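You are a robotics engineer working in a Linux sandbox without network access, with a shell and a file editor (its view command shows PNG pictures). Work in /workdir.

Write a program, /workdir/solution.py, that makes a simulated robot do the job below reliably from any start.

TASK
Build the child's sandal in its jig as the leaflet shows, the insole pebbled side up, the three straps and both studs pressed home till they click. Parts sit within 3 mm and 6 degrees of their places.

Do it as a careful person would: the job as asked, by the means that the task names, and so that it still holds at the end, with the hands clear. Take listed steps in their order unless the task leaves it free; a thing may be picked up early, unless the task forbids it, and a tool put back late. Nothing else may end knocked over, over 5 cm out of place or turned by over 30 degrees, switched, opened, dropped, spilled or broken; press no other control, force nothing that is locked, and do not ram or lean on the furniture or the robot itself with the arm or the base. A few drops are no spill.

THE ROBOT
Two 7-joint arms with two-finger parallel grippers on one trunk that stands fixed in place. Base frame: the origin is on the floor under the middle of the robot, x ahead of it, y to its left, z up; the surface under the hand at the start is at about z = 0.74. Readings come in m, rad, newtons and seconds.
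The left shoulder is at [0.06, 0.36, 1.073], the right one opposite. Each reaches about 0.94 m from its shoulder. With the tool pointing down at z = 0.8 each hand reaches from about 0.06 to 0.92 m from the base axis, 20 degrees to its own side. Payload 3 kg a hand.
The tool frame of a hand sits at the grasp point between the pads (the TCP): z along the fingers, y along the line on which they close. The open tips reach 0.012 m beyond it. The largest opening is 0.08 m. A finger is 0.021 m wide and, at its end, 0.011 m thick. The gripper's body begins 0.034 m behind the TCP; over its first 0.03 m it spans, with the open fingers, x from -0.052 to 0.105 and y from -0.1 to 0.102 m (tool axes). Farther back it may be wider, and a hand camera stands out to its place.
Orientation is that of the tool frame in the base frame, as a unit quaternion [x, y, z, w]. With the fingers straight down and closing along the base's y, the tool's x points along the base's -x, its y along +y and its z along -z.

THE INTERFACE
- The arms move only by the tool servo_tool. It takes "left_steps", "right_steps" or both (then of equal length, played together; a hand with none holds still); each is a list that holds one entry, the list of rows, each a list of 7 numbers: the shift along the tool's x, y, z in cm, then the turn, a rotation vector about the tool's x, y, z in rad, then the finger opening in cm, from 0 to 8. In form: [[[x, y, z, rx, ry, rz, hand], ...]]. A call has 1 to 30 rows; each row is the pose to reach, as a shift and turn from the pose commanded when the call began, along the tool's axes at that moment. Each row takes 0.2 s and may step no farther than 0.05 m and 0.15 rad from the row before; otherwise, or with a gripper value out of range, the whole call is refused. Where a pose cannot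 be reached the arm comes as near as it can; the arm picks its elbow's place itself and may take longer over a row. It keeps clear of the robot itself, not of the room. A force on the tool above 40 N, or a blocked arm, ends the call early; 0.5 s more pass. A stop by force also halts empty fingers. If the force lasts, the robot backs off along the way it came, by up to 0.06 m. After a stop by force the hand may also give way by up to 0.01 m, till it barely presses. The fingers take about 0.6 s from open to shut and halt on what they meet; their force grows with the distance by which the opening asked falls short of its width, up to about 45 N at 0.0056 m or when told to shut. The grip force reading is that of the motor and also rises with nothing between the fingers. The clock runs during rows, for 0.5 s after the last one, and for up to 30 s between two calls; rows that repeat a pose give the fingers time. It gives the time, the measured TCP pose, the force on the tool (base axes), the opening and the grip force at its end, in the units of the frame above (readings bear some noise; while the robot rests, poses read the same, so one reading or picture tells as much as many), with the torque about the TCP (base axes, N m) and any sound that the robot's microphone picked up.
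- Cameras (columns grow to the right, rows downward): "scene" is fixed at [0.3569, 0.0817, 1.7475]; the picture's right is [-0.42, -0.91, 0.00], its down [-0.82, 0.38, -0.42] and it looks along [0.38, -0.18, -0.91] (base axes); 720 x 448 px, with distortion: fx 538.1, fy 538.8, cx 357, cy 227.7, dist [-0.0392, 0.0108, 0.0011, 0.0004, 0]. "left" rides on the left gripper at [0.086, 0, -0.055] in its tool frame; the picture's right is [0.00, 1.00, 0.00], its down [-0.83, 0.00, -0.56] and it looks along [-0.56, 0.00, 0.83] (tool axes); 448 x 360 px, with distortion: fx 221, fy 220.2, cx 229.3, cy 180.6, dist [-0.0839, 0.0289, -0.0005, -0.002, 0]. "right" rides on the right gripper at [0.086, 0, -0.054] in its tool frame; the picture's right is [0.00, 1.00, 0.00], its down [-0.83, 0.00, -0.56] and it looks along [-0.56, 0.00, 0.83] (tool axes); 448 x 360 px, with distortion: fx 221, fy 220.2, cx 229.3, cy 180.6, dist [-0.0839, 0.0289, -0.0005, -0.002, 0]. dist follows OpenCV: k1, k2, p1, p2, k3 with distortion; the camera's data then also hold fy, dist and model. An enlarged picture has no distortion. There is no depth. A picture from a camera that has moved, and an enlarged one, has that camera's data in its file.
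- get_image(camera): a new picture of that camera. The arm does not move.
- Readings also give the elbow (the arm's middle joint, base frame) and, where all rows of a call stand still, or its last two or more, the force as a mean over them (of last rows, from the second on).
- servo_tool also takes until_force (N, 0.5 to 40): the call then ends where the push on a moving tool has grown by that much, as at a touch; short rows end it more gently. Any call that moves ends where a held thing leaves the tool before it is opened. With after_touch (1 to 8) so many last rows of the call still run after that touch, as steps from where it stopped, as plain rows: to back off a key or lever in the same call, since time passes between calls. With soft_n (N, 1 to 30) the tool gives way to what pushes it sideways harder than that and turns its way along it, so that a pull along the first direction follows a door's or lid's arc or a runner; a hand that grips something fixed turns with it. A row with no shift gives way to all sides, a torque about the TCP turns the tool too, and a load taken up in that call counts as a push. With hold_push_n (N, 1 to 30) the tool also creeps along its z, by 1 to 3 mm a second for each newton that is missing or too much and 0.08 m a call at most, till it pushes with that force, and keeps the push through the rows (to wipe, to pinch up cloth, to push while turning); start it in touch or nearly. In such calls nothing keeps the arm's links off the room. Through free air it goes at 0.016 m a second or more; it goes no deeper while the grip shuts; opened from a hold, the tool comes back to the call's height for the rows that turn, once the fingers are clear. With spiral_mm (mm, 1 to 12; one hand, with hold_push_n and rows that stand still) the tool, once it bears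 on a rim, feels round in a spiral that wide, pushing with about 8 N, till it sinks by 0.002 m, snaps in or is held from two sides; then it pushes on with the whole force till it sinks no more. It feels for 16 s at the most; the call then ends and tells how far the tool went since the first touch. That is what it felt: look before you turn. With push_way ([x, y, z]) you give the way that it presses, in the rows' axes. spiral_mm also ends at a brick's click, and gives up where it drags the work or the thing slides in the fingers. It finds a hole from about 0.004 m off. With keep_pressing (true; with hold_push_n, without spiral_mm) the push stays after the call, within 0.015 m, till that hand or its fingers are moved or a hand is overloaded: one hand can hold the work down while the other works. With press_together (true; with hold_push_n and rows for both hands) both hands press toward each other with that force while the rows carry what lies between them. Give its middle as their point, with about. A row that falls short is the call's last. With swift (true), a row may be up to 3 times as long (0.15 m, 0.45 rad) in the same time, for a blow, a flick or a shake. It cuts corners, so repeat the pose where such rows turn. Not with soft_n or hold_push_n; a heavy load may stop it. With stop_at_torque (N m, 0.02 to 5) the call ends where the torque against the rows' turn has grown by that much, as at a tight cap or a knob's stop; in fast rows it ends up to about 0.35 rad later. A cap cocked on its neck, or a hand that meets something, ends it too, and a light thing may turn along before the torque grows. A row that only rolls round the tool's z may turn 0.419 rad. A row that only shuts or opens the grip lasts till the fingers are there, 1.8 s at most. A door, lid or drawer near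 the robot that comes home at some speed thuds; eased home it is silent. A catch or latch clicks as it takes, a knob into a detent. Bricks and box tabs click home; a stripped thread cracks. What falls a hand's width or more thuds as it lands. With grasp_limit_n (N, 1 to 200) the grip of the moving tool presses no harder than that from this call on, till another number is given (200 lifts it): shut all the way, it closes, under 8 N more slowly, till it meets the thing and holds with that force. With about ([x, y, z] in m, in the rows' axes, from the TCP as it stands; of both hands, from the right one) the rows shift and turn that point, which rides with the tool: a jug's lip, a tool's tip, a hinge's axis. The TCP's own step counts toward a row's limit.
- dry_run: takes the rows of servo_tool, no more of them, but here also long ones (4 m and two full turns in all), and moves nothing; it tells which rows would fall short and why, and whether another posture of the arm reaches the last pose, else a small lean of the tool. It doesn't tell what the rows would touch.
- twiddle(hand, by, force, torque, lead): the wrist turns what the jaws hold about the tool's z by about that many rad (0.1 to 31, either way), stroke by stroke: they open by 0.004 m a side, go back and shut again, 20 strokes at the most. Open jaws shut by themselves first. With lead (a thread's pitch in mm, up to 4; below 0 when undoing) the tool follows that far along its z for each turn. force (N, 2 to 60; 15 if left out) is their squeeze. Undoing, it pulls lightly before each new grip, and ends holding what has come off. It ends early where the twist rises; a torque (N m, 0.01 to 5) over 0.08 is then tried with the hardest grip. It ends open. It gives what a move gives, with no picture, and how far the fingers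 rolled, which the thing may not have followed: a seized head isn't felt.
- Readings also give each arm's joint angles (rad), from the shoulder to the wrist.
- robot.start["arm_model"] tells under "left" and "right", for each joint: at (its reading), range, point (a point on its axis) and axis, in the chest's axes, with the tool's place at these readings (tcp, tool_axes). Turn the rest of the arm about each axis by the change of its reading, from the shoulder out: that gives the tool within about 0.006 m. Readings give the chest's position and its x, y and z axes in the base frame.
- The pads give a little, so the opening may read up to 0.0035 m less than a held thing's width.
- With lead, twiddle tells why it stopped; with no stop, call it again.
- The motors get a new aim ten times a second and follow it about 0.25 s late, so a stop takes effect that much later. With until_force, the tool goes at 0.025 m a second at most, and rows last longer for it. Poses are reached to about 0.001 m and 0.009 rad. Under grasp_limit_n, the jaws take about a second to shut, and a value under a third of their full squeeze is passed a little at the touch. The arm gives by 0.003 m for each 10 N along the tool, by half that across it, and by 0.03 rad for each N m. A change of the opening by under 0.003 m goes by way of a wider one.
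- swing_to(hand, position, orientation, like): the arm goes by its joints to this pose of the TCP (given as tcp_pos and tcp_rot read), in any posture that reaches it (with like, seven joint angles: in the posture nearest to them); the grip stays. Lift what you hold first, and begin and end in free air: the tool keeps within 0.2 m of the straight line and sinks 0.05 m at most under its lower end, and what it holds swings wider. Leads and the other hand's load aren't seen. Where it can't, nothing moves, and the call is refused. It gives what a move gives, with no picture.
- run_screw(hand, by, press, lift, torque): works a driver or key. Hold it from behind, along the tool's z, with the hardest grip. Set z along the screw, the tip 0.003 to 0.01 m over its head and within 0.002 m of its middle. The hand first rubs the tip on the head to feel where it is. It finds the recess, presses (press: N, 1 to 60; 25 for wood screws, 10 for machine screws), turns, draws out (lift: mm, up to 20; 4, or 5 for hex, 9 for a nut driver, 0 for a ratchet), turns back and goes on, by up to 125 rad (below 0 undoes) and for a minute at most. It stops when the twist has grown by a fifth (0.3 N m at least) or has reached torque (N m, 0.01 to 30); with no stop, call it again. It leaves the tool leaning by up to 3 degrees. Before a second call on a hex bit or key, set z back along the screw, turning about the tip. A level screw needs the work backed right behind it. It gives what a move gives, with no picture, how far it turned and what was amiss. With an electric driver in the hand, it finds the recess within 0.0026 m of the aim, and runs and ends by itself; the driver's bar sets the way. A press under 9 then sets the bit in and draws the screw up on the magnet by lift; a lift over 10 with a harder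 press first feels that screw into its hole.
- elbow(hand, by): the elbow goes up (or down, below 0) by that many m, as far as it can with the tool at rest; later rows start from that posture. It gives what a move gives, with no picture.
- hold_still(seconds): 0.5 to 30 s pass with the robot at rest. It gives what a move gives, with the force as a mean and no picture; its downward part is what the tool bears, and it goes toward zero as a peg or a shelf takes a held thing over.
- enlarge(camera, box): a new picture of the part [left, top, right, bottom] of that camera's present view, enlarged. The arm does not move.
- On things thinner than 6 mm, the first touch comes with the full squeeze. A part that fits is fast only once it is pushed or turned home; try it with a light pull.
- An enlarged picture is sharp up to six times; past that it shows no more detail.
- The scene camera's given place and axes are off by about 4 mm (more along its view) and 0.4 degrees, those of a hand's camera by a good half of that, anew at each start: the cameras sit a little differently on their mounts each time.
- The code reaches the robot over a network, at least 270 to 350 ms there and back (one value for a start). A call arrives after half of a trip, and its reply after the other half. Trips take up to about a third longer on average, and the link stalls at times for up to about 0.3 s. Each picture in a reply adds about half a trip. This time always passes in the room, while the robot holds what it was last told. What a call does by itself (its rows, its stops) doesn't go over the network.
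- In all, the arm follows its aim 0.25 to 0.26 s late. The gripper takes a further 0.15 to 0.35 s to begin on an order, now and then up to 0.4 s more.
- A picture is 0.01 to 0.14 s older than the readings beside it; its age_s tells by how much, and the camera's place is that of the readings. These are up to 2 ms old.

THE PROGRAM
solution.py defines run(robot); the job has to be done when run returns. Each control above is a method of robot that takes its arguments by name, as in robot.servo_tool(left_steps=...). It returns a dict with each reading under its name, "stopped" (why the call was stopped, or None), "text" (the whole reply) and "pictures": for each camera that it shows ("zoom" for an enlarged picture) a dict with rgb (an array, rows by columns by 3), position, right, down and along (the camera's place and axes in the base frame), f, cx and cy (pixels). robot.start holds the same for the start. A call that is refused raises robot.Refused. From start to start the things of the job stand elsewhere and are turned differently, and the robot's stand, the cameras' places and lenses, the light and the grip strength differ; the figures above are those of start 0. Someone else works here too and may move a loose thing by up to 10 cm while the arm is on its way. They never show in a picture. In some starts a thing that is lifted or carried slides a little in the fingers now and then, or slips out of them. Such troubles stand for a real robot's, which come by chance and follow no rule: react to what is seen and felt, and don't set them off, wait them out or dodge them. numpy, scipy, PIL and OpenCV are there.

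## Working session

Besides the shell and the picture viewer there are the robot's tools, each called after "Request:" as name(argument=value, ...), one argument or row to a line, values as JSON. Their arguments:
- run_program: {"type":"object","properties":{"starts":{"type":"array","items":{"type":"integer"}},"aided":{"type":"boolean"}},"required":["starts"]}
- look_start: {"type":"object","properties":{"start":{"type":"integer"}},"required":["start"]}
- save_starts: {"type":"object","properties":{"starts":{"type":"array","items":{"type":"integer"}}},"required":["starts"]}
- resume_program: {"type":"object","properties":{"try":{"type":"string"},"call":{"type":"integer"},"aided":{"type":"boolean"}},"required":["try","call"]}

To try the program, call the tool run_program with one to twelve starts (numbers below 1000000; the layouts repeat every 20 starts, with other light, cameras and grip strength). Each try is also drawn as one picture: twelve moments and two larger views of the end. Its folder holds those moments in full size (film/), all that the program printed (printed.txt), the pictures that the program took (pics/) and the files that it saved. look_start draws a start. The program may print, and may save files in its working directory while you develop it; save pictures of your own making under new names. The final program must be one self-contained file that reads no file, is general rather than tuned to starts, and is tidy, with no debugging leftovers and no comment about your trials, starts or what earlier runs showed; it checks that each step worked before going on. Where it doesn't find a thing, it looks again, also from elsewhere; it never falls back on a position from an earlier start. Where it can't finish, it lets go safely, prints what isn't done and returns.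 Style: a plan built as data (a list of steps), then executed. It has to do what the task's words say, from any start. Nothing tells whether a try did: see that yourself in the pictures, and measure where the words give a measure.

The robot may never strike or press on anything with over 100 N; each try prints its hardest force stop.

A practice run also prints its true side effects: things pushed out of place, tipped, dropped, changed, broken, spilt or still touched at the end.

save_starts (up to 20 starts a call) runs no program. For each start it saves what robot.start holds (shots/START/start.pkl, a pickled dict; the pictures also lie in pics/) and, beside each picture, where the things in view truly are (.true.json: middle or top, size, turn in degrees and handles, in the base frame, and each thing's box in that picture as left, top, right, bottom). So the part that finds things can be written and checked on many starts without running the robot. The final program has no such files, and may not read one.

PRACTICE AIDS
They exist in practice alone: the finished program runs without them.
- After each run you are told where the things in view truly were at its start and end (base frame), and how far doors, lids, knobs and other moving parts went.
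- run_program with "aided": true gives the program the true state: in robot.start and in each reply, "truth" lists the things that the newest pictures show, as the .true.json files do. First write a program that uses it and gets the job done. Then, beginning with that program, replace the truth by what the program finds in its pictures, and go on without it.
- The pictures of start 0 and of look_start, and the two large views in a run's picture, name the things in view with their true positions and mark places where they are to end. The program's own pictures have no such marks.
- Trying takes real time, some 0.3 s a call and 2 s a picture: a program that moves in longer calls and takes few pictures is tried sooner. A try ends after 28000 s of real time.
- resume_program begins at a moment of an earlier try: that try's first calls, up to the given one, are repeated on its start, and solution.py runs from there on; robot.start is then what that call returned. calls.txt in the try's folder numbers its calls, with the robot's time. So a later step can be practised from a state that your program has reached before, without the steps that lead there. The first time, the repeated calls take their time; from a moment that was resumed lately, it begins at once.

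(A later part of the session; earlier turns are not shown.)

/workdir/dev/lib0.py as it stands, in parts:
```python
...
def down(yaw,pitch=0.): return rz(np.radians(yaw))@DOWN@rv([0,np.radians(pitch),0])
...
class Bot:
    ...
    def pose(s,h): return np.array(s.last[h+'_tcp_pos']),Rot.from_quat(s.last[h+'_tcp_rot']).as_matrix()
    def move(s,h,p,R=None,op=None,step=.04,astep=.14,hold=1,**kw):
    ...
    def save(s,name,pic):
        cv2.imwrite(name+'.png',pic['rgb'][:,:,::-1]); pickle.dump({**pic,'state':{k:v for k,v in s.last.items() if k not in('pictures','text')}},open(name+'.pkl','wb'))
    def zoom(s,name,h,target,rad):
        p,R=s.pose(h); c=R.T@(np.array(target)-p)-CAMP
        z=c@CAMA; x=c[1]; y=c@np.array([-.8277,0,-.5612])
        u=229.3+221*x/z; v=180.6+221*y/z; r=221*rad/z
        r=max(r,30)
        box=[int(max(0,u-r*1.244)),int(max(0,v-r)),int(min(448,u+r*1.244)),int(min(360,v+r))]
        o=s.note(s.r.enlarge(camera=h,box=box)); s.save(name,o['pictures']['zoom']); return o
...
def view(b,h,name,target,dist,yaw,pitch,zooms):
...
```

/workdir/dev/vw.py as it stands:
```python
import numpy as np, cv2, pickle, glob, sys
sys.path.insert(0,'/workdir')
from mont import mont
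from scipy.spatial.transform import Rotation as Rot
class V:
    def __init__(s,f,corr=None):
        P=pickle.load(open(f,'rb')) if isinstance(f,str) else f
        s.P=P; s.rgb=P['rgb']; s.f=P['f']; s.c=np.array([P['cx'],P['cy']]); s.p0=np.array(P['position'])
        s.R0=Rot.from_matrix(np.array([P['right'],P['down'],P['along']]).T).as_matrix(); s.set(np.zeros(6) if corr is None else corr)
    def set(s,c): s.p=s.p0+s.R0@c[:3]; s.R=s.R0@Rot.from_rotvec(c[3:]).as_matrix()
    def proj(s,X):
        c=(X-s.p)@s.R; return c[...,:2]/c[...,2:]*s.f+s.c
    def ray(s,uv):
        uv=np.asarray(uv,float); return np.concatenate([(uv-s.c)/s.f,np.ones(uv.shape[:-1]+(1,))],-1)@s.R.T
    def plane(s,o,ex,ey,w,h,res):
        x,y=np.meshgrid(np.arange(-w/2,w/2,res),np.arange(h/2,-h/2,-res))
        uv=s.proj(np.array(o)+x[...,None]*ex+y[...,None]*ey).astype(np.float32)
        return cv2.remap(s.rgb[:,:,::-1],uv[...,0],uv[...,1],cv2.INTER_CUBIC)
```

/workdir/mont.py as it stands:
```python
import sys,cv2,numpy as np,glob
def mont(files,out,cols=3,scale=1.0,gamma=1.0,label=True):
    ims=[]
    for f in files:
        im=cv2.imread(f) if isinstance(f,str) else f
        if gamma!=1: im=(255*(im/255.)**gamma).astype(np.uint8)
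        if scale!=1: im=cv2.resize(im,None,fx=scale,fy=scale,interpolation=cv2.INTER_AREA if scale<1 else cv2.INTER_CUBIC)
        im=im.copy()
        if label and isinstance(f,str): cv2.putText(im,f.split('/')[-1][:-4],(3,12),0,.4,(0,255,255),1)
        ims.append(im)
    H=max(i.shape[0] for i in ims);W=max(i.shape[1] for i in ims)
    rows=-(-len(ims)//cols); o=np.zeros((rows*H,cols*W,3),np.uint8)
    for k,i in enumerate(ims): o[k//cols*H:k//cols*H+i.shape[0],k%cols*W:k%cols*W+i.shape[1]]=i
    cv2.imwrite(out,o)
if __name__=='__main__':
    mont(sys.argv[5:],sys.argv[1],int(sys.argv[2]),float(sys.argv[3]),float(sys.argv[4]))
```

View /workdir/pics/m.png

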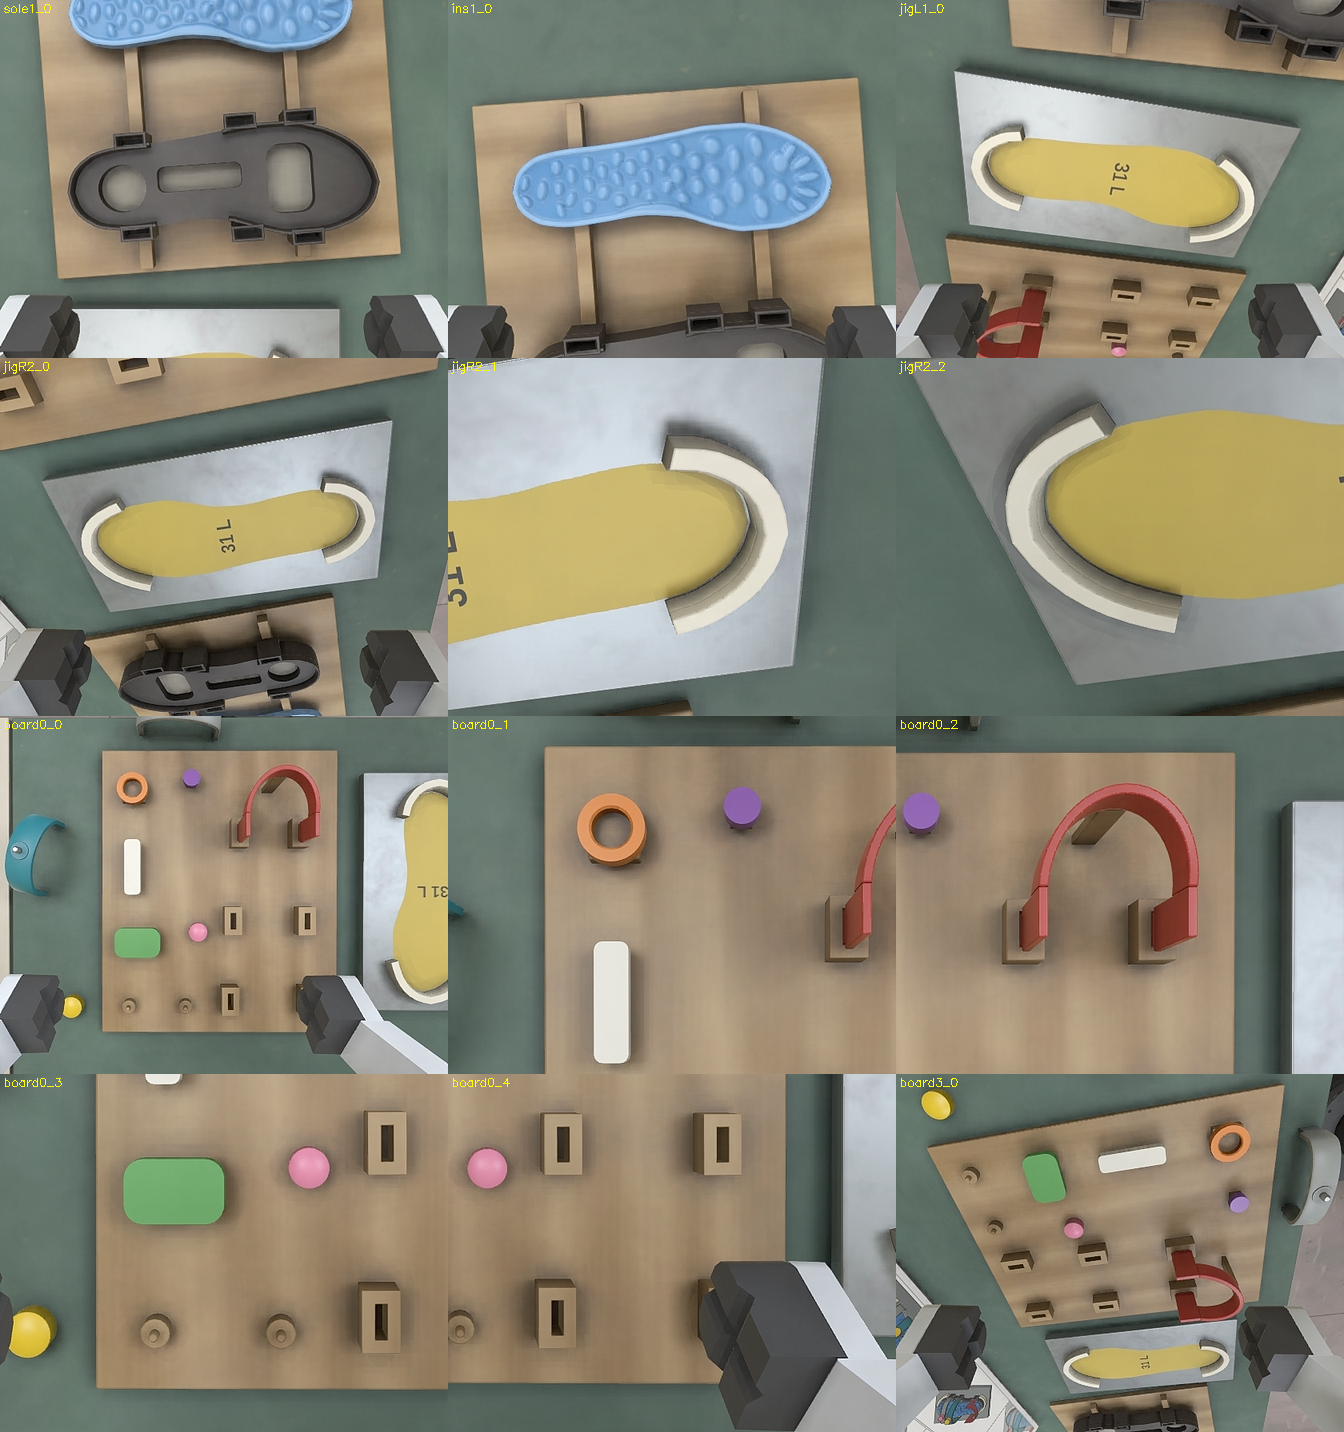

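```bash
cd /workdir; cat > dev/fit.py <<'E'
from vw import *
from scipy.optimize import least_squares
from scipy.ndimage import map_coordinates, gaussian_filter1d
def rv(v): return Rot.from_rotvec(v).as_matrix()
def unit(v): return v/(np.linalg.norm(v,axis=-1,keepdims=True)+1e-15)
class Mesh:
    """lofts: list of (loops[k,n,3], closed)"""
    def __init__(s,lofts):
        Vs=[];F=[];o=0
        for L,closed in lofts:
            L=np.asarray(L,float);k,n,_=L.shape;ids=o+np.arange(k*n).reshape(k,n);Vs.append(L.reshape(-1,3));o+=k*n
            for i in range(k if closed else k-1):
                for j in range(n):
                    a,b,c,d=ids[i,j],ids[i,(j+1)%n],ids[(i+1)%k,(j+1)%n],ids[(i+1)%k,j]; F+=[(a,b,c),(a,c,d)]
            if not closed:
                for row,sg in((ids[0][::-1],1),(ids[-1],1)):
                    for j in range(n//2):
                        a,b,c,d=row[j],row[j+1],row[-j-2],row[-j-1]
                        if b!=c and j+1<n-j-2: F+=[(a,b,c),(a,c,d)]
                        elif b==c: F+=[(a,b,d)]
        s.V=np.vstack(Vs);s.F=np.array(F);T=s.V[s.F];s.N=unit(np.cross(T[:,1]-T[:,0],T[:,2]-T[:,0]))
        E={}
        for f,t in enumerate(F):
            for a,b in((t[0],t[1]),(t[1],t[2]),(t[2],t[0])): E.setdefault((min(a,b),max(a,b)),[]).append(f)
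        E=np.array([k+(v[0],v[-1]) for k,v in E.items()]); dot=(s.N[E[:,2]]*s.N[E[:,3]]).sum(1)
        keep=np.abs(dot)<.99999; s.E=E[keep]; s.crease=np.abs(dot[keep])<.8
    def hidden(s,eye,X,eps=.0004):
        T=s.V[s.F]-eye; det=np.linalg.det(T); T=T[np.abs(det)>1e-14]
        W=((X-eye)@np.linalg.inv(T).transpose(1,0,2).reshape(3,-1)).reshape(len(X),-1,3)
        return ((W.min(2)>1e-7)&(W.sum(2)>1+eps/np.linalg.norm(X-eye,axis=1)[:,None])).any(1)
    def samples(s,eye,sp,creases=True):
        A,B=s.V[s.E[:,0]],s.V[s.E[:,1]];d=eye-A
        sil=(s.N[s.E[:,2]]*d).sum(1)*(s.N[s.E[:,3]]*d).sum(1)<0
        e=np.flatnonzero(sil|(s.crease&creases)); n=np.maximum(1,np.round(np.linalg.norm(B-A,axis=1)[e]/sp)).astype(int)
        i=np.repeat(e,n);t=np.concatenate([(np.arange(k)+.5)/k for k in n])
        ok=~s.hidden(eye,A[i]+(B-A)[i]*t[:,None]); return s.E[i[ok],:2],t[ok],sil[i[ok]]
def prism(P,z0,z1): P=np.asarray(P,float); return [np.c_[P,np.full(len(P),z)] for z in(z0,z1)],False
def circ(r,n=32): a=(np.arange(n)+.5)*2*np.pi/n; return r*np.c_[np.cos(a),np.sin(a)]
def rrect(w,h,r,n=5):
    return np.vstack([np.array([sx*(w/2-r),sy*(h/2-r)])+r*np.c_[np.cos(a),np.sin(a)] for k,(sx,sy) in enumerate([(1,1),(-1,1),(-1,-1),(1,-1)]) for a in[(k+np.linspace(0,1,n))*np.pi/2]])
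def rect(w,h): return np.array([[w,h],[-w,h],[-w,-h],[w,-h]])/2
def lathe(prof,n=32,closed=True): return [np.c_[circ(r,n),np.full(n,z)] for r,z in prof],closed
def match(v,X,D,L,thr=5):
    uv=v.proj(X); t=unit(v.proj(X+D*1e-4)-uv); n=np.c_[t[:,1],-t[:,0]]
    k=np.arange(-L-2,L+2.01,.5)
    if not hasattr(v,'img'): v.img=cv2.cvtColor(v.rgb.astype(np.float32)/255,cv2.COLOR_RGB2Lab)*2.55
    pr=0
    for o in(-1.5,0,1.5):
        q=(uv[:,None]+n[:,None]*k[None,:,None]+t[:,None]*o).astype(np.float32); pr=pr+cv2.remap(v.img,q[...,0],q[...,1],cv2.INTER_LINEAR)/3
    g=np.linalg.norm(gaussian_filter1d(pr,1.5,axis=1,order=1),axis=2)*2
    pk=(g[:,1:-1]>g[:,:-2])&(g[:,1:-1]>=g[:,2:])&(np.abs(k[1:-1])<=L)
    sc=np.where(pk,np.minimum(g[:,1:-1],30)*np.exp(-(k[1:-1]/L)**2*1.5),0); j=sc.argmax(1)+1; r=np.arange(len(j))
    a,b,c=g[r,j-1],g[r,j],g[r,j+1]; off=k[j]+.25*(a-c)/np.minimum(a-2*b+c,-1e-9)
    H,W=v.rgb.shape[:2]; ok=(sc.max(1)>0)&(b>thr)&(uv>L+4).all(1)&(uv<[W-L-4,H-L-4]).all(1)
    return uv+n*off[:,None],n,ok
def solve(build,x0,views,Ls=(12,8,5,3,2,2),sp=.002,prior=None,thr=4,creases=True,verbose=True):
    """build(x)->(lofts in world, corr or None)"""
    x=np.array(x0,float); x00=x.copy()
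    def verts(lofts): return np.vstack([np.asarray(L,float).reshape(-1,3) for L,_ in lofts])
    for L in Ls:
        lofts,corr=build(x);m=Mesh(lofts);obs=[]
        for v in views:
            if corr is not None: v.set(corr)
            e,t,sil=m.samples(v.p,sp,creases);X=m.V[e[:,0]]*(1-t[:,None])+m.V[e[:,1]]*t[:,None]
            q,n,ok=match(v,X,unit(m.V[e[:,1]]-m.V[e[:,0]]),L,thr); obs.append((v,e[ok],t[ok,None],q[ok],n[ok]))
        def res(x,split=False):
            lofts,corr=build(x);Vv=verts(lofts);out=[]
            for v,e,t,q,n in obs:
                if corr is not None: v.set(corr)
                out.append(((v.proj(Vv[e[:,0]]*(1-t)+Vv[e[:,1]]*t)-q)*n).sum(1))
            return out if split else np.concatenate(out+[(x-x00)/(10 if prior is None else np.array(prior))])
        x=least_squares(res,x,loss='cauchy',f_scale=max(.4,L/5),max_nfev=12).x
    r=res(x,True)
    if verbose: print('med',np.round([np.median(np.abs(a)) if len(a) else -1 for a in r],2),'n',sum(map(len,r)))
    return x
def draw(v,lofts,sc=2,sp=.001,gamma=.75):
    m=Mesh(lofts);e,t,sil=m.samples(v.p,sp);X=m.V[e[:,0]]*(1-t[:,None])+m.V[e[:,1]]*t[:,None]
    im=cv2.resize((255*(v.rgb[:,:,::-1]/255.)**gamma).astype(np.uint8),None,fx=sc,fy=sc,interpolation=cv2.INTER_CUBIC)
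    for u in (v.proj(X)+.5)*sc-.5:
        if np.abs(u).max()<5000: cv2.circle(im,tuple(np.round(u*8).astype(int).tolist()),5,(0,255,0),-1,cv2.LINE_AA,3)
    return im
def place(lofts,p,R=np.eye(3),k=.001): return [(np.asarray(L,float)*k@R.T+p,c) for L,c in lofts]
E
cat > dev/cal_r.py <<'E'
from fit import *
d='../runs/004_start2/'
views=[V(f) for f in sorted(glob.glob(d+'board*_[5678].pkl'))]
def build(x):
    c=x[:6]*[.001,.001,.001,.001,.001,.001]
    ro,ri,rc,sl,sw,sr,cl,cw,cr,h,ch=x[18:]
    P=x[6:18].reshape(4,3)*.001+[[.56,-.295,.76],[.55,-.235,.76],[.64,-.295,.76],[.717,-.29,.76]]
    return place([lathe([(ro,-h/2),(ro,h/2),(ri+ch,h/2),(ri,h/2-ch),(ri,-h/2)])],P[0])+place([prism(circ(rc),-h/2,h/2)],P[1])+place([prism(rrect(sl,sw,sr),-h/2,h/2)],P[2])+place([prism(rrect(cl,cw,cr),-h/2,h/2)],P[3]),c
x=np.r_[np.zeros(18),15.5,9.1,8.5,56,16,4,30,46,8,8,1]
x=solve(build,x,views,Ls=(20,14,10,6,4,3,2,2))
print(np.round(x[:6],2),np.round(x[6:18].reshape(4,3),2),np.round(x[18:],2));np.save('corr_r2.npy',x[:6]*.001)
mont([draw(v,build(x)[0],1) for v in views[12:20]+views[:4]],'../pics/m.png',4,.75)
E
cd dev; time python3 cal_r.py
```

```text
med [0.15 0.12 0.11 0.12 0.44 0.82 0.23 0.26 0.78 0.58 0.15 0.3  0.39 0.16
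 0.15 0.1  0.49 0.63 0.16 0.84 0.31 0.13 0.1  0.08 0.69 0.33 0.32 0.3 ] n 4345
[ 0.22  2.74  6.51 -1.18 -3.69 -2.62] [[ 0.56  0.59  4.24]
 [ 0.65  0.19  4.17]
 [-0.    0.54  4.07]
 [-0.52  0.5   3.95]] [15.43  8.92  8.41 55.43 15.79  3.91 29.7  45.55  8.68  0.    0.48]
real	0m18.798s
user	0m33.969s
sys	0m1.191s
```

View /workdir/pics/m.png

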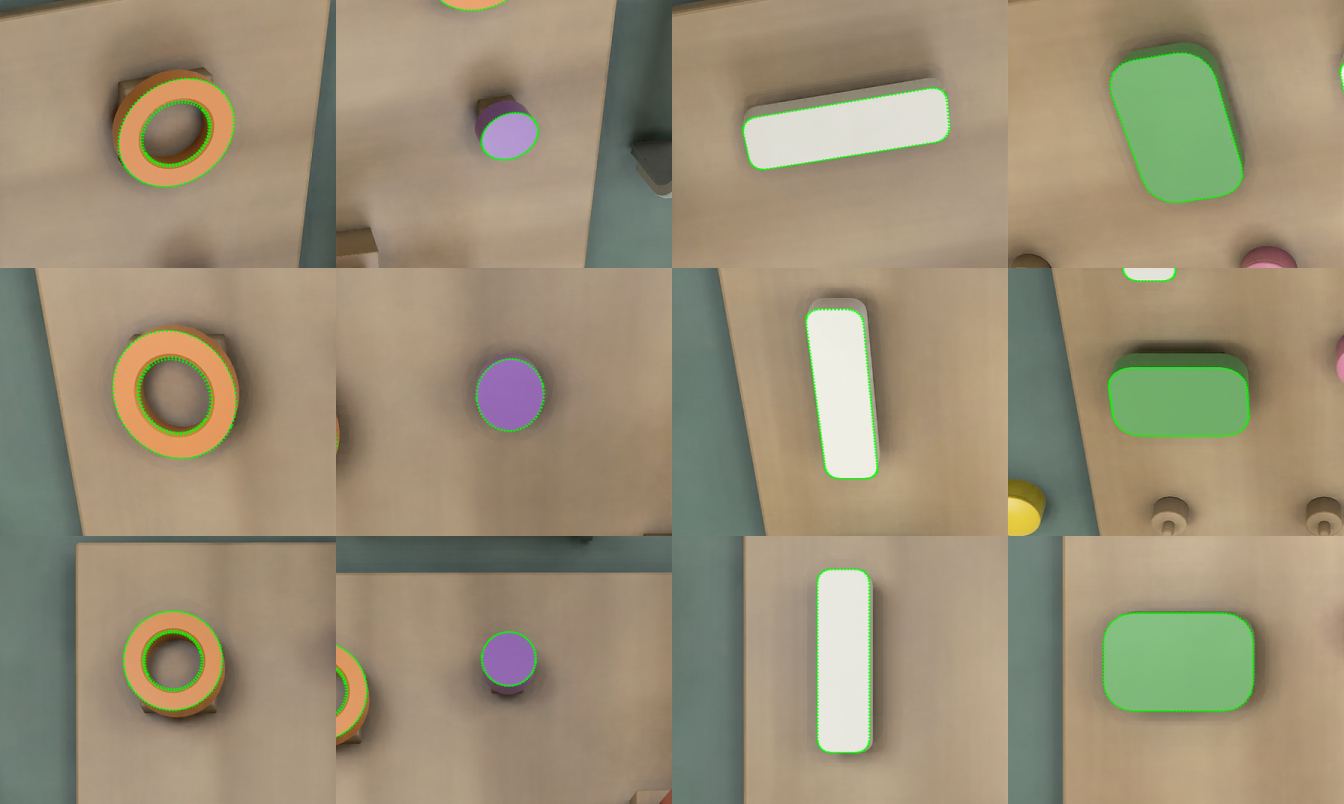

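```bash
cd /workdir/dev; cat > cal_r.py <<'E'
from fit import *
d='../runs/004_start2/'
views=[V(f) for f in sorted(glob.glob(d+'board*_[5678].pkl'))]
def build(x):
    c=x[:6]*.001
    ro,ri,rc,sr,cr,ch=x[18:]; h=8
    P=x[6:18].reshape(4,3)*.001+[[.56,-.295,.76],[.55,-.235,.76],[.64,-.295,.76],[.717,-.29,.76]]
    return place([lathe([(ro,-h/2),(ro,h/2),(ri+ch,h/2),(ri,h/2-ch),(ri,-h/2)])],P[0])+place([prism(circ(rc),-h/2,h/2)],P[1])+place([prism(rrect(56,16,sr),-h/2,h/2)],P[2])+place([prism(rrect(30,46,cr),-h/2,h/2)],P[3]),c
x=np.r_[0.2,2.7,3.5,-1.2,-3.7,-2.6,np.tile([0,.5,0],4),15.5,9.1,8.5,4,9,1]
x=solve(build,x,views,Ls=(6,4,3,2,2))
print(np.round(x[:6],2),np.round(x[6:18].reshape(4,3),2),np.round(x[18:],2));np.save('corr_r2.npy',x[:6]*.001)
c=x[:6]*.001
views=[V(f,c) for f in sorted(glob.glob(d+'jigR*_[012].pkl'))]
def build(x): return place([prism(rect(250,140),-10,x[3])],np.array([.665+x[0]*.001,.015+x[1]*.001,.75]),rv([0,0,x[2]*.001])),None
print(solve(build,[0,0,0,0],views,Ls=(8,6,4,3,2)))
views=[V(f) for f in sorted(glob.glob(d+'jigL*_[012].pkl')+glob.glob(d+'sole*_0.pkl')+glob.glob(d+'ins*_0.pkl'))]
def build(x): return place([prism(rect(250,140),-10,x[3])],np.array([.665+x[0]*.001,.015+x[1]*.001,.75]),rv([0,0,x[2]*.001]))+place([prism(rect(260,250),0,x[7])],np.array([.698+x[4]*.001,.24+x[5]*.001,.74]),rv([0,0,np.radians(4)+x[6]*.001])),x[8:]*.001
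x=solve(build,np.r_[np.zeros(7),8,np.zeros(6)],views,Ls=(8,6,4,3,2),sp=.004);print(np.round(x,2));np.save('corr_l2.npy',x[8:]*.001)
mont([draw(v,build(x)[0],1,.003) for v in views[:12]],'../pics/m.png',4,.75)
E
time python3 cal_r.py
```

```text
med [0.18 0.2  0.15 0.16 0.51 0.63 0.36 0.23 0.73 0.46 0.26 0.27 0.33 0.2
 0.31 0.28 0.45 0.53 0.26 0.69 0.19 0.19 0.26 0.35 0.58 0.37 0.31 0.45] n 3552
[ 0.27  2.92  2.59 -0.72 -3.86 -2.44] [[-0.86 -0.05  0.31]
 [-0.89  0.34  0.2 ]
 [-0.34 -0.11  0.1 ]
 [ 0.18 -0.1   0.  ]] [15.6   9.26  8.5   3.87  8.69  1.02]
med [0.35 0.07 1.38 0.2  0.81 0.48] n 1346
[ 0.10334341 -0.12060715 -0.88969188  1.88902191]
med [0.25 0.48 0.33 0.44 0.48 0.23 0.4  1.5  0.99 0.25 0.16 0.16 0.37 0.08
 0.22] n 3183
[ 0.09 -0.12  1.41  0.49 -0.56  0.52  4.43  6.75  0.52 -2.17  1.01 -1.87
  1.24 -0.88]
real	0m10.209s
user	0m18.269s
sys	0m0.548s
```

```bash
cd /workdir/dev; cat > r1.py <<'E'
from fit import *
d='../runs/004_start2/';c=np.load('corr_l2.npy')
R=rv([0,0,np.radians(4)])
def grid(im,w,h,res):
    im=(255*(im/255.)**.6).astype(np.uint8)
    for x in range(-int(w/2//10)*10,int(w/2)+1,10):
        u=int(round((x+w/2)/res)); cv2.line(im,(u,0),(u,8),(0,0,255),1); cv2.putText(im,str(x),(u-10,20),0,.35,(0,0,255))
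        for y in range(-int(h/2//10)*10,int(h/2)+1,10): cv2.circle(im,(u,int(round((h/2-y)/res))),1,(0,0,255),-1)
    return im
if __name__=='__main__':
    ims=[]
    o=np.array([.702,.18,.78])
    parts=[V(d+f'sole1_{k}.pkl',c).plane(o,R[:,0],R[:,1],.22,.1,.00016) for k in(1,2,3)]
    W=parts[0].shape[1];im=np.hstack([parts[0][:,:int(W*.35)],parts[1][:,int(W*.35):int(W*.65)],parts[2][:,int(W*.65):]])
    ims.append(grid(im,220,100,.16))
    parts=[V(d+f'sole4_{k}.pkl',c).plane(o,R[:,0],R[:,1],.22,.1,.00016) for k in(1,2,3)]
    W=parts[0].shape[1];im=np.hstack([parts[0][:,:int(W*.35)],parts[1][:,int(W*.35):int(W*.65)],parts[2][:,int(W*.65):]])
    ims.append(grid(im,220,100,.16))
    cv2.imwrite('../pics/m.png',np.vstack(ims))
E
python3 r1.py
```

```text
(no output)
```

View /workdir/pics/m.png

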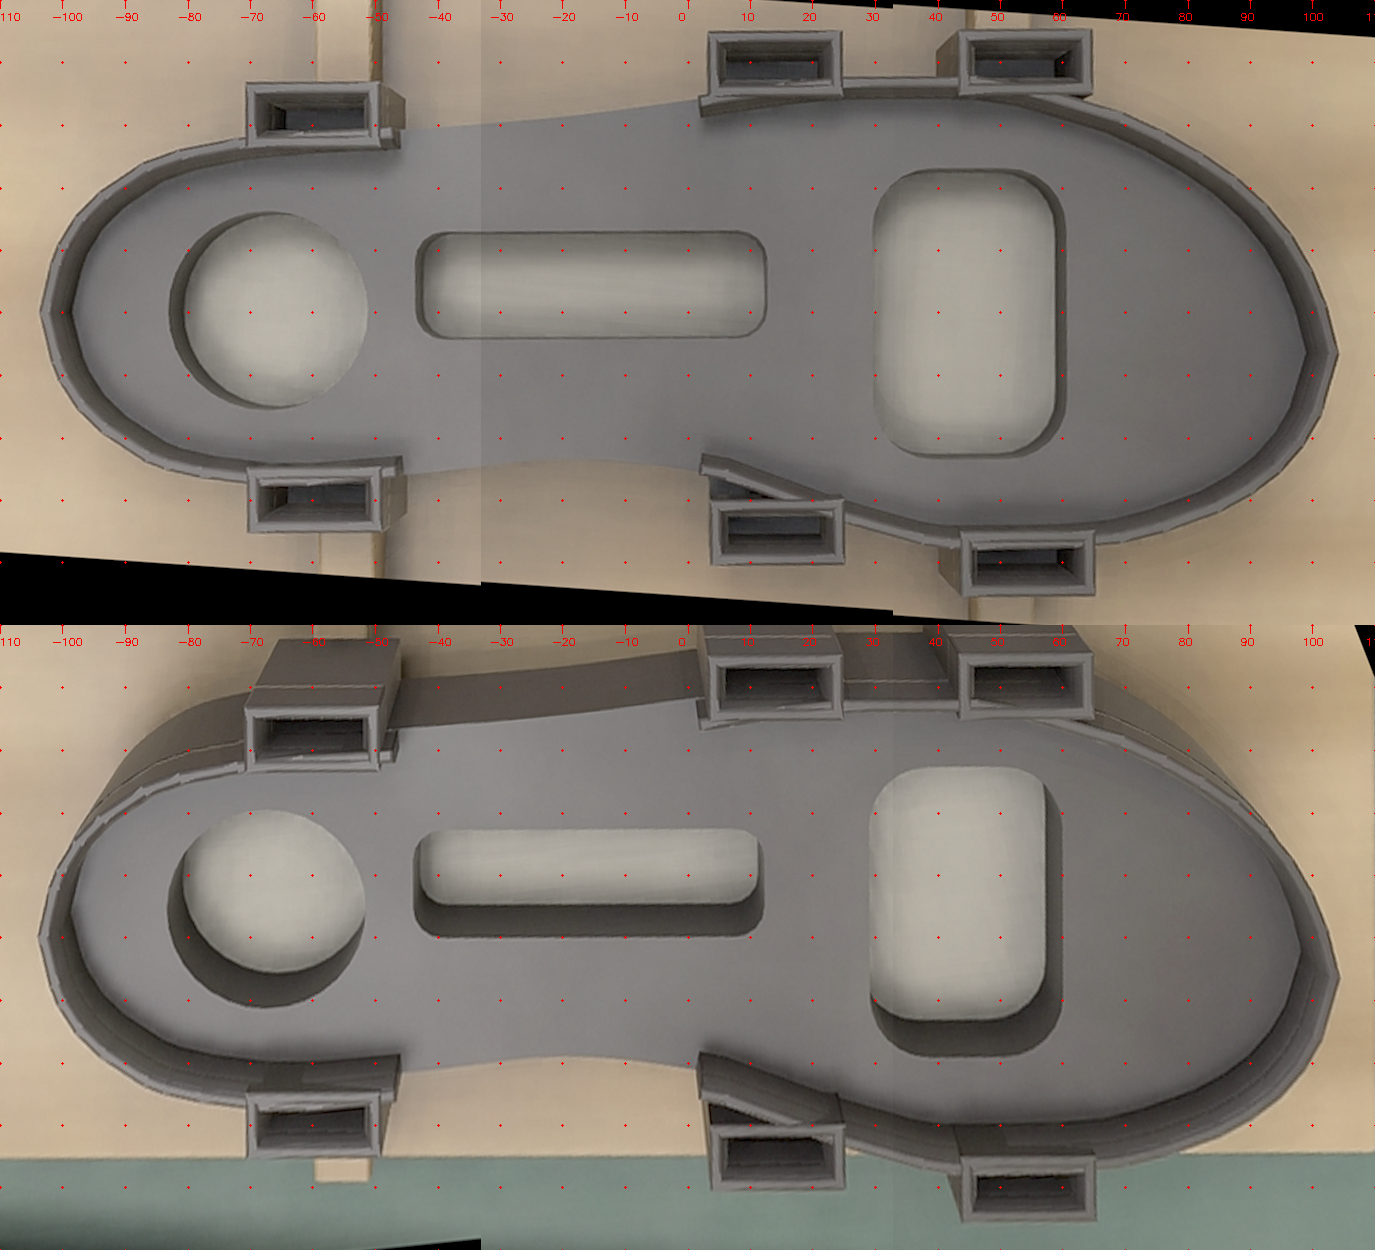

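```bash
cd /workdir; cat > dev/e3.py <<'E'
def run(robot):
    b=Bot(robot); T=dict(b.truth)
    C=lambda n:np.array(T[n]['centre'])
    S=np.array([.52,-.05,1.0])
    b.move('left',[.5,.25,1.05],down(0))
    view(b,'left','x',S,.24,-90,-50,[])
    b.move('right',S,down(0),op=8)
    b.zoom('f0','left',S,.06)
    b.move('right',S,down(90),op=8); b.zoom('f1','left',S+[0,0,.0],.06); b.zoom('f1b','left',S+[.04,0,.005],.025)
    b.move('right',S,down(90),op=0,hold=6); b.zoom('f2','left',S,.03);b.zoom('f2own','right',S,.03)
    b.move('right',S,down(0),op=0); b.zoom('f3','left',S,.03)
    b.move('right',S,down(0),op=3,hold=5);b.zoom('f4own','right',S,.04)
    b.move('right',S,down(0),op=8,hold=5);b.zoom('f5own','right',S,.06)
    for n,yaw,dz,op in (('toe strap',87,.0215,4),('instep strap',-15,.029,4),('heel strap',0,.028,8),('pink stud',0,.011,4),('yellow stud',0,.011,4)):
        c=C(n)+[0,0,dz]; k=n.split()[0]
        if k=='heel': c=c+[.02,0,-.003]
        if k in('toe','instep'): c=c+[0,0,-.004]
        b.move('right',[c[0],c[1],.93],down(yaw),op=op)
        b.move('right',c+[0,0,.04]); b.zoom(k+'_pre','right',C(n),.05 if 'strap' in n else .025)
        r=b.move('right',c,step=.01,until_force=10); print(n,r['stopped'],r['right_tcp_pos'])
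        r=b.move('right',c,op=0,hold=6,grasp_limit_n=20); print(r['right_opening'],r['right_grasp_force'])
        b.move('right',c+[0,0,.03],step=.01)
        b.move('right',[c[0],c[1],.95]); print(b.last['right_opening'])
        for i,(y,pt) in enumerate([(0,0),(45,0),(90,0),(-90,0),(90,-45)]):
            b.move('right',S,down(y,pt)); p,R=b.pose('right'); t=p+R@[0,0,dz]
            b.zoom(f'{k}{i}','left',t,.05 if 'strap' in n else .02)
            if i==0: b.zoom(f'{k}_own','right',t,.055 if 'strap' in n else .02)
        b.move('right',[c[0],c[1],.95],down(yaw)); b.move('right',c+[0,0,.02]); r=b.move('right',c,step=.005,until_force=8); print(r['stopped'])
        b.move('right',b.pose('right')[0],op=op,hold=4); b.move('right',[c[0],c[1],.93])
E
cat dev/lib0.py dev/e3.py > solution.py
```

```text
(no output)
```

Request:
run_program(
  starts=[2],
  aided=true,
)

```text
start 2: the program ran to its end; ended at 265 s after 132 calls; force stops 0; side effects: none; picture: runs/005_start2/film.png
truly, at the start (base frame, m): sandal jig middle [0.665, 0.015, 0.751], turned -90.0 degrees; sandal sole middle [0.702, 0.18, 0.769], turned -86.0 degrees; heel ring middle [0.56, -0.295, 0.76], turned -90.0 degrees; heel core middle [0.55, -0.235, 0.76], turned -90.0 degrees; shank middle [0.64, -0.295, 0.76], turned -90.0 degrees; ball cushion middle [0.717, -0.29, 0.76], turned -90.0 degrees; sandal insole middle [0.693, 0.304, 0.762], turned -86.0 degrees; toe strap middle [0.492, -0.248, 0.766], turned -93.0 degrees; instep strap middle [0.629, -0.388, 0.774], turned -15.0 degrees; heel strap middle [0.586, -0.155, 0.779], turned -90.0 degrees; pink stud middle [0.707, -0.228, 0.754], turned -151.0 degrees; yellow stud middle [0.788, -0.362, 0.746],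 turned 105.0 degrees; strap board middle [0.665, -0.205, 0.766], turned -90.0 degrees; sole board middle [0.698, 0.24, 0.749], turned -86.0 degrees; yellow duster middle [0.651, -0.574, 0.754]
truly, at the end (base frame, m): sandal jig middle [0.665, 0.015, 0.751], turned -90.0 degrees; sandal sole middle [0.702, 0.18, 0.769], turned -86.0 degrees; heel ring middle [0.561, -0.313, 0.76], turned -91.0 degrees; heel core middle [0.551, -0.252, 0.76], turned -91.0 degrees; shank middle [0.641, -0.289, 0.752], turned 89.0 degrees; ball cushion middle [0.718, -0.309, 0.76], turned -91.0 degrees; sandal insole middle [0.693, 0.304, 0.762], turned -86.0 degrees; toe strap middle [0.493, -0.248, 0.766], turned -93.0 degrees; instep strap middle [0.629, -0.388, 0.774], turned -15.0 degrees; heel strap middle [0.589, -0.173, 0.779], turned -91.0 degrees; pink stud middle [0.708, -0.241, 0.754], turned -152.0 degrees; yellow stud middle [0.787, -0.364, 0.746], turned 106.0 degrees; strap board middle [0.667, -0.224, 0.766], turned -91.0 degrees; green buffing cloth middle [0.815, -0.582, 0.762]; yellow duster middle [0.651, -0.574, 0.754]; sole board middle [0.698, 0.24, 0.749], turned -86.0 degrees
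toe strap None [0.4929, -0.248, 0.7832]
0.021 19.8
0.021
None
instep strap None [0.6293, -0.3878, 0.7998]
0.0238 19.9
0.0238
None
heel strap None [0.6065, -0.1558, 0.8037]
0.0647 17.4
0.0647
stopped in row 6 (right hand): the force on the tool changed by as much as was asked; the commanded pose now lies on the row's line, as far along as the tool got
pink stud stopped in row 5 (right hand): the force on the tool changed by as much as was asked; the commanded pose now lies on the row's line, as far along as the tool got [0.7074, -0.2283, 0.7737]
0.0 15.4
0.0
stopped in row 4 (right hand): the force on the tool changed by as much as was asked; the commanded pose now lies on the row's line, as far along as the tool got
yellow stud None [0.7894, -0.3625, 0.7598]
0.0207 18.6
0.0207
stopped in row 6 (right hand): the force on the tool changed by as much as was asked; the commanded pose now lies on the row's line, as far along as the tool got
```

```bash
cd /workdir; d=runs/005_start2; python3 mont.py pics/m.png 4 .8 0.7 $d/f*.png $d/yellow[024].png $d/yellow_own.png; python3 mont.py pics/m2.png 4 .8 0.7 $d/toe[0124].png $d/toe_own.png $d/instep[024].png $d/instep_own.png $d/heel[01234].png $d/heel_own.png $d/heel_pre.png; ls $d/f*.png
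```

```text
runs/005_start2/f0.png
runs/005_start2/f1.png
runs/005_start2/f1b.png
runs/005_start2/f2.png
runs/005_start2/f2own.png
runs/005_start2/f3.png
runs/005_start2/f4own.png
runs/005_start2/f5own.png
runs/005_start2/film.png
```

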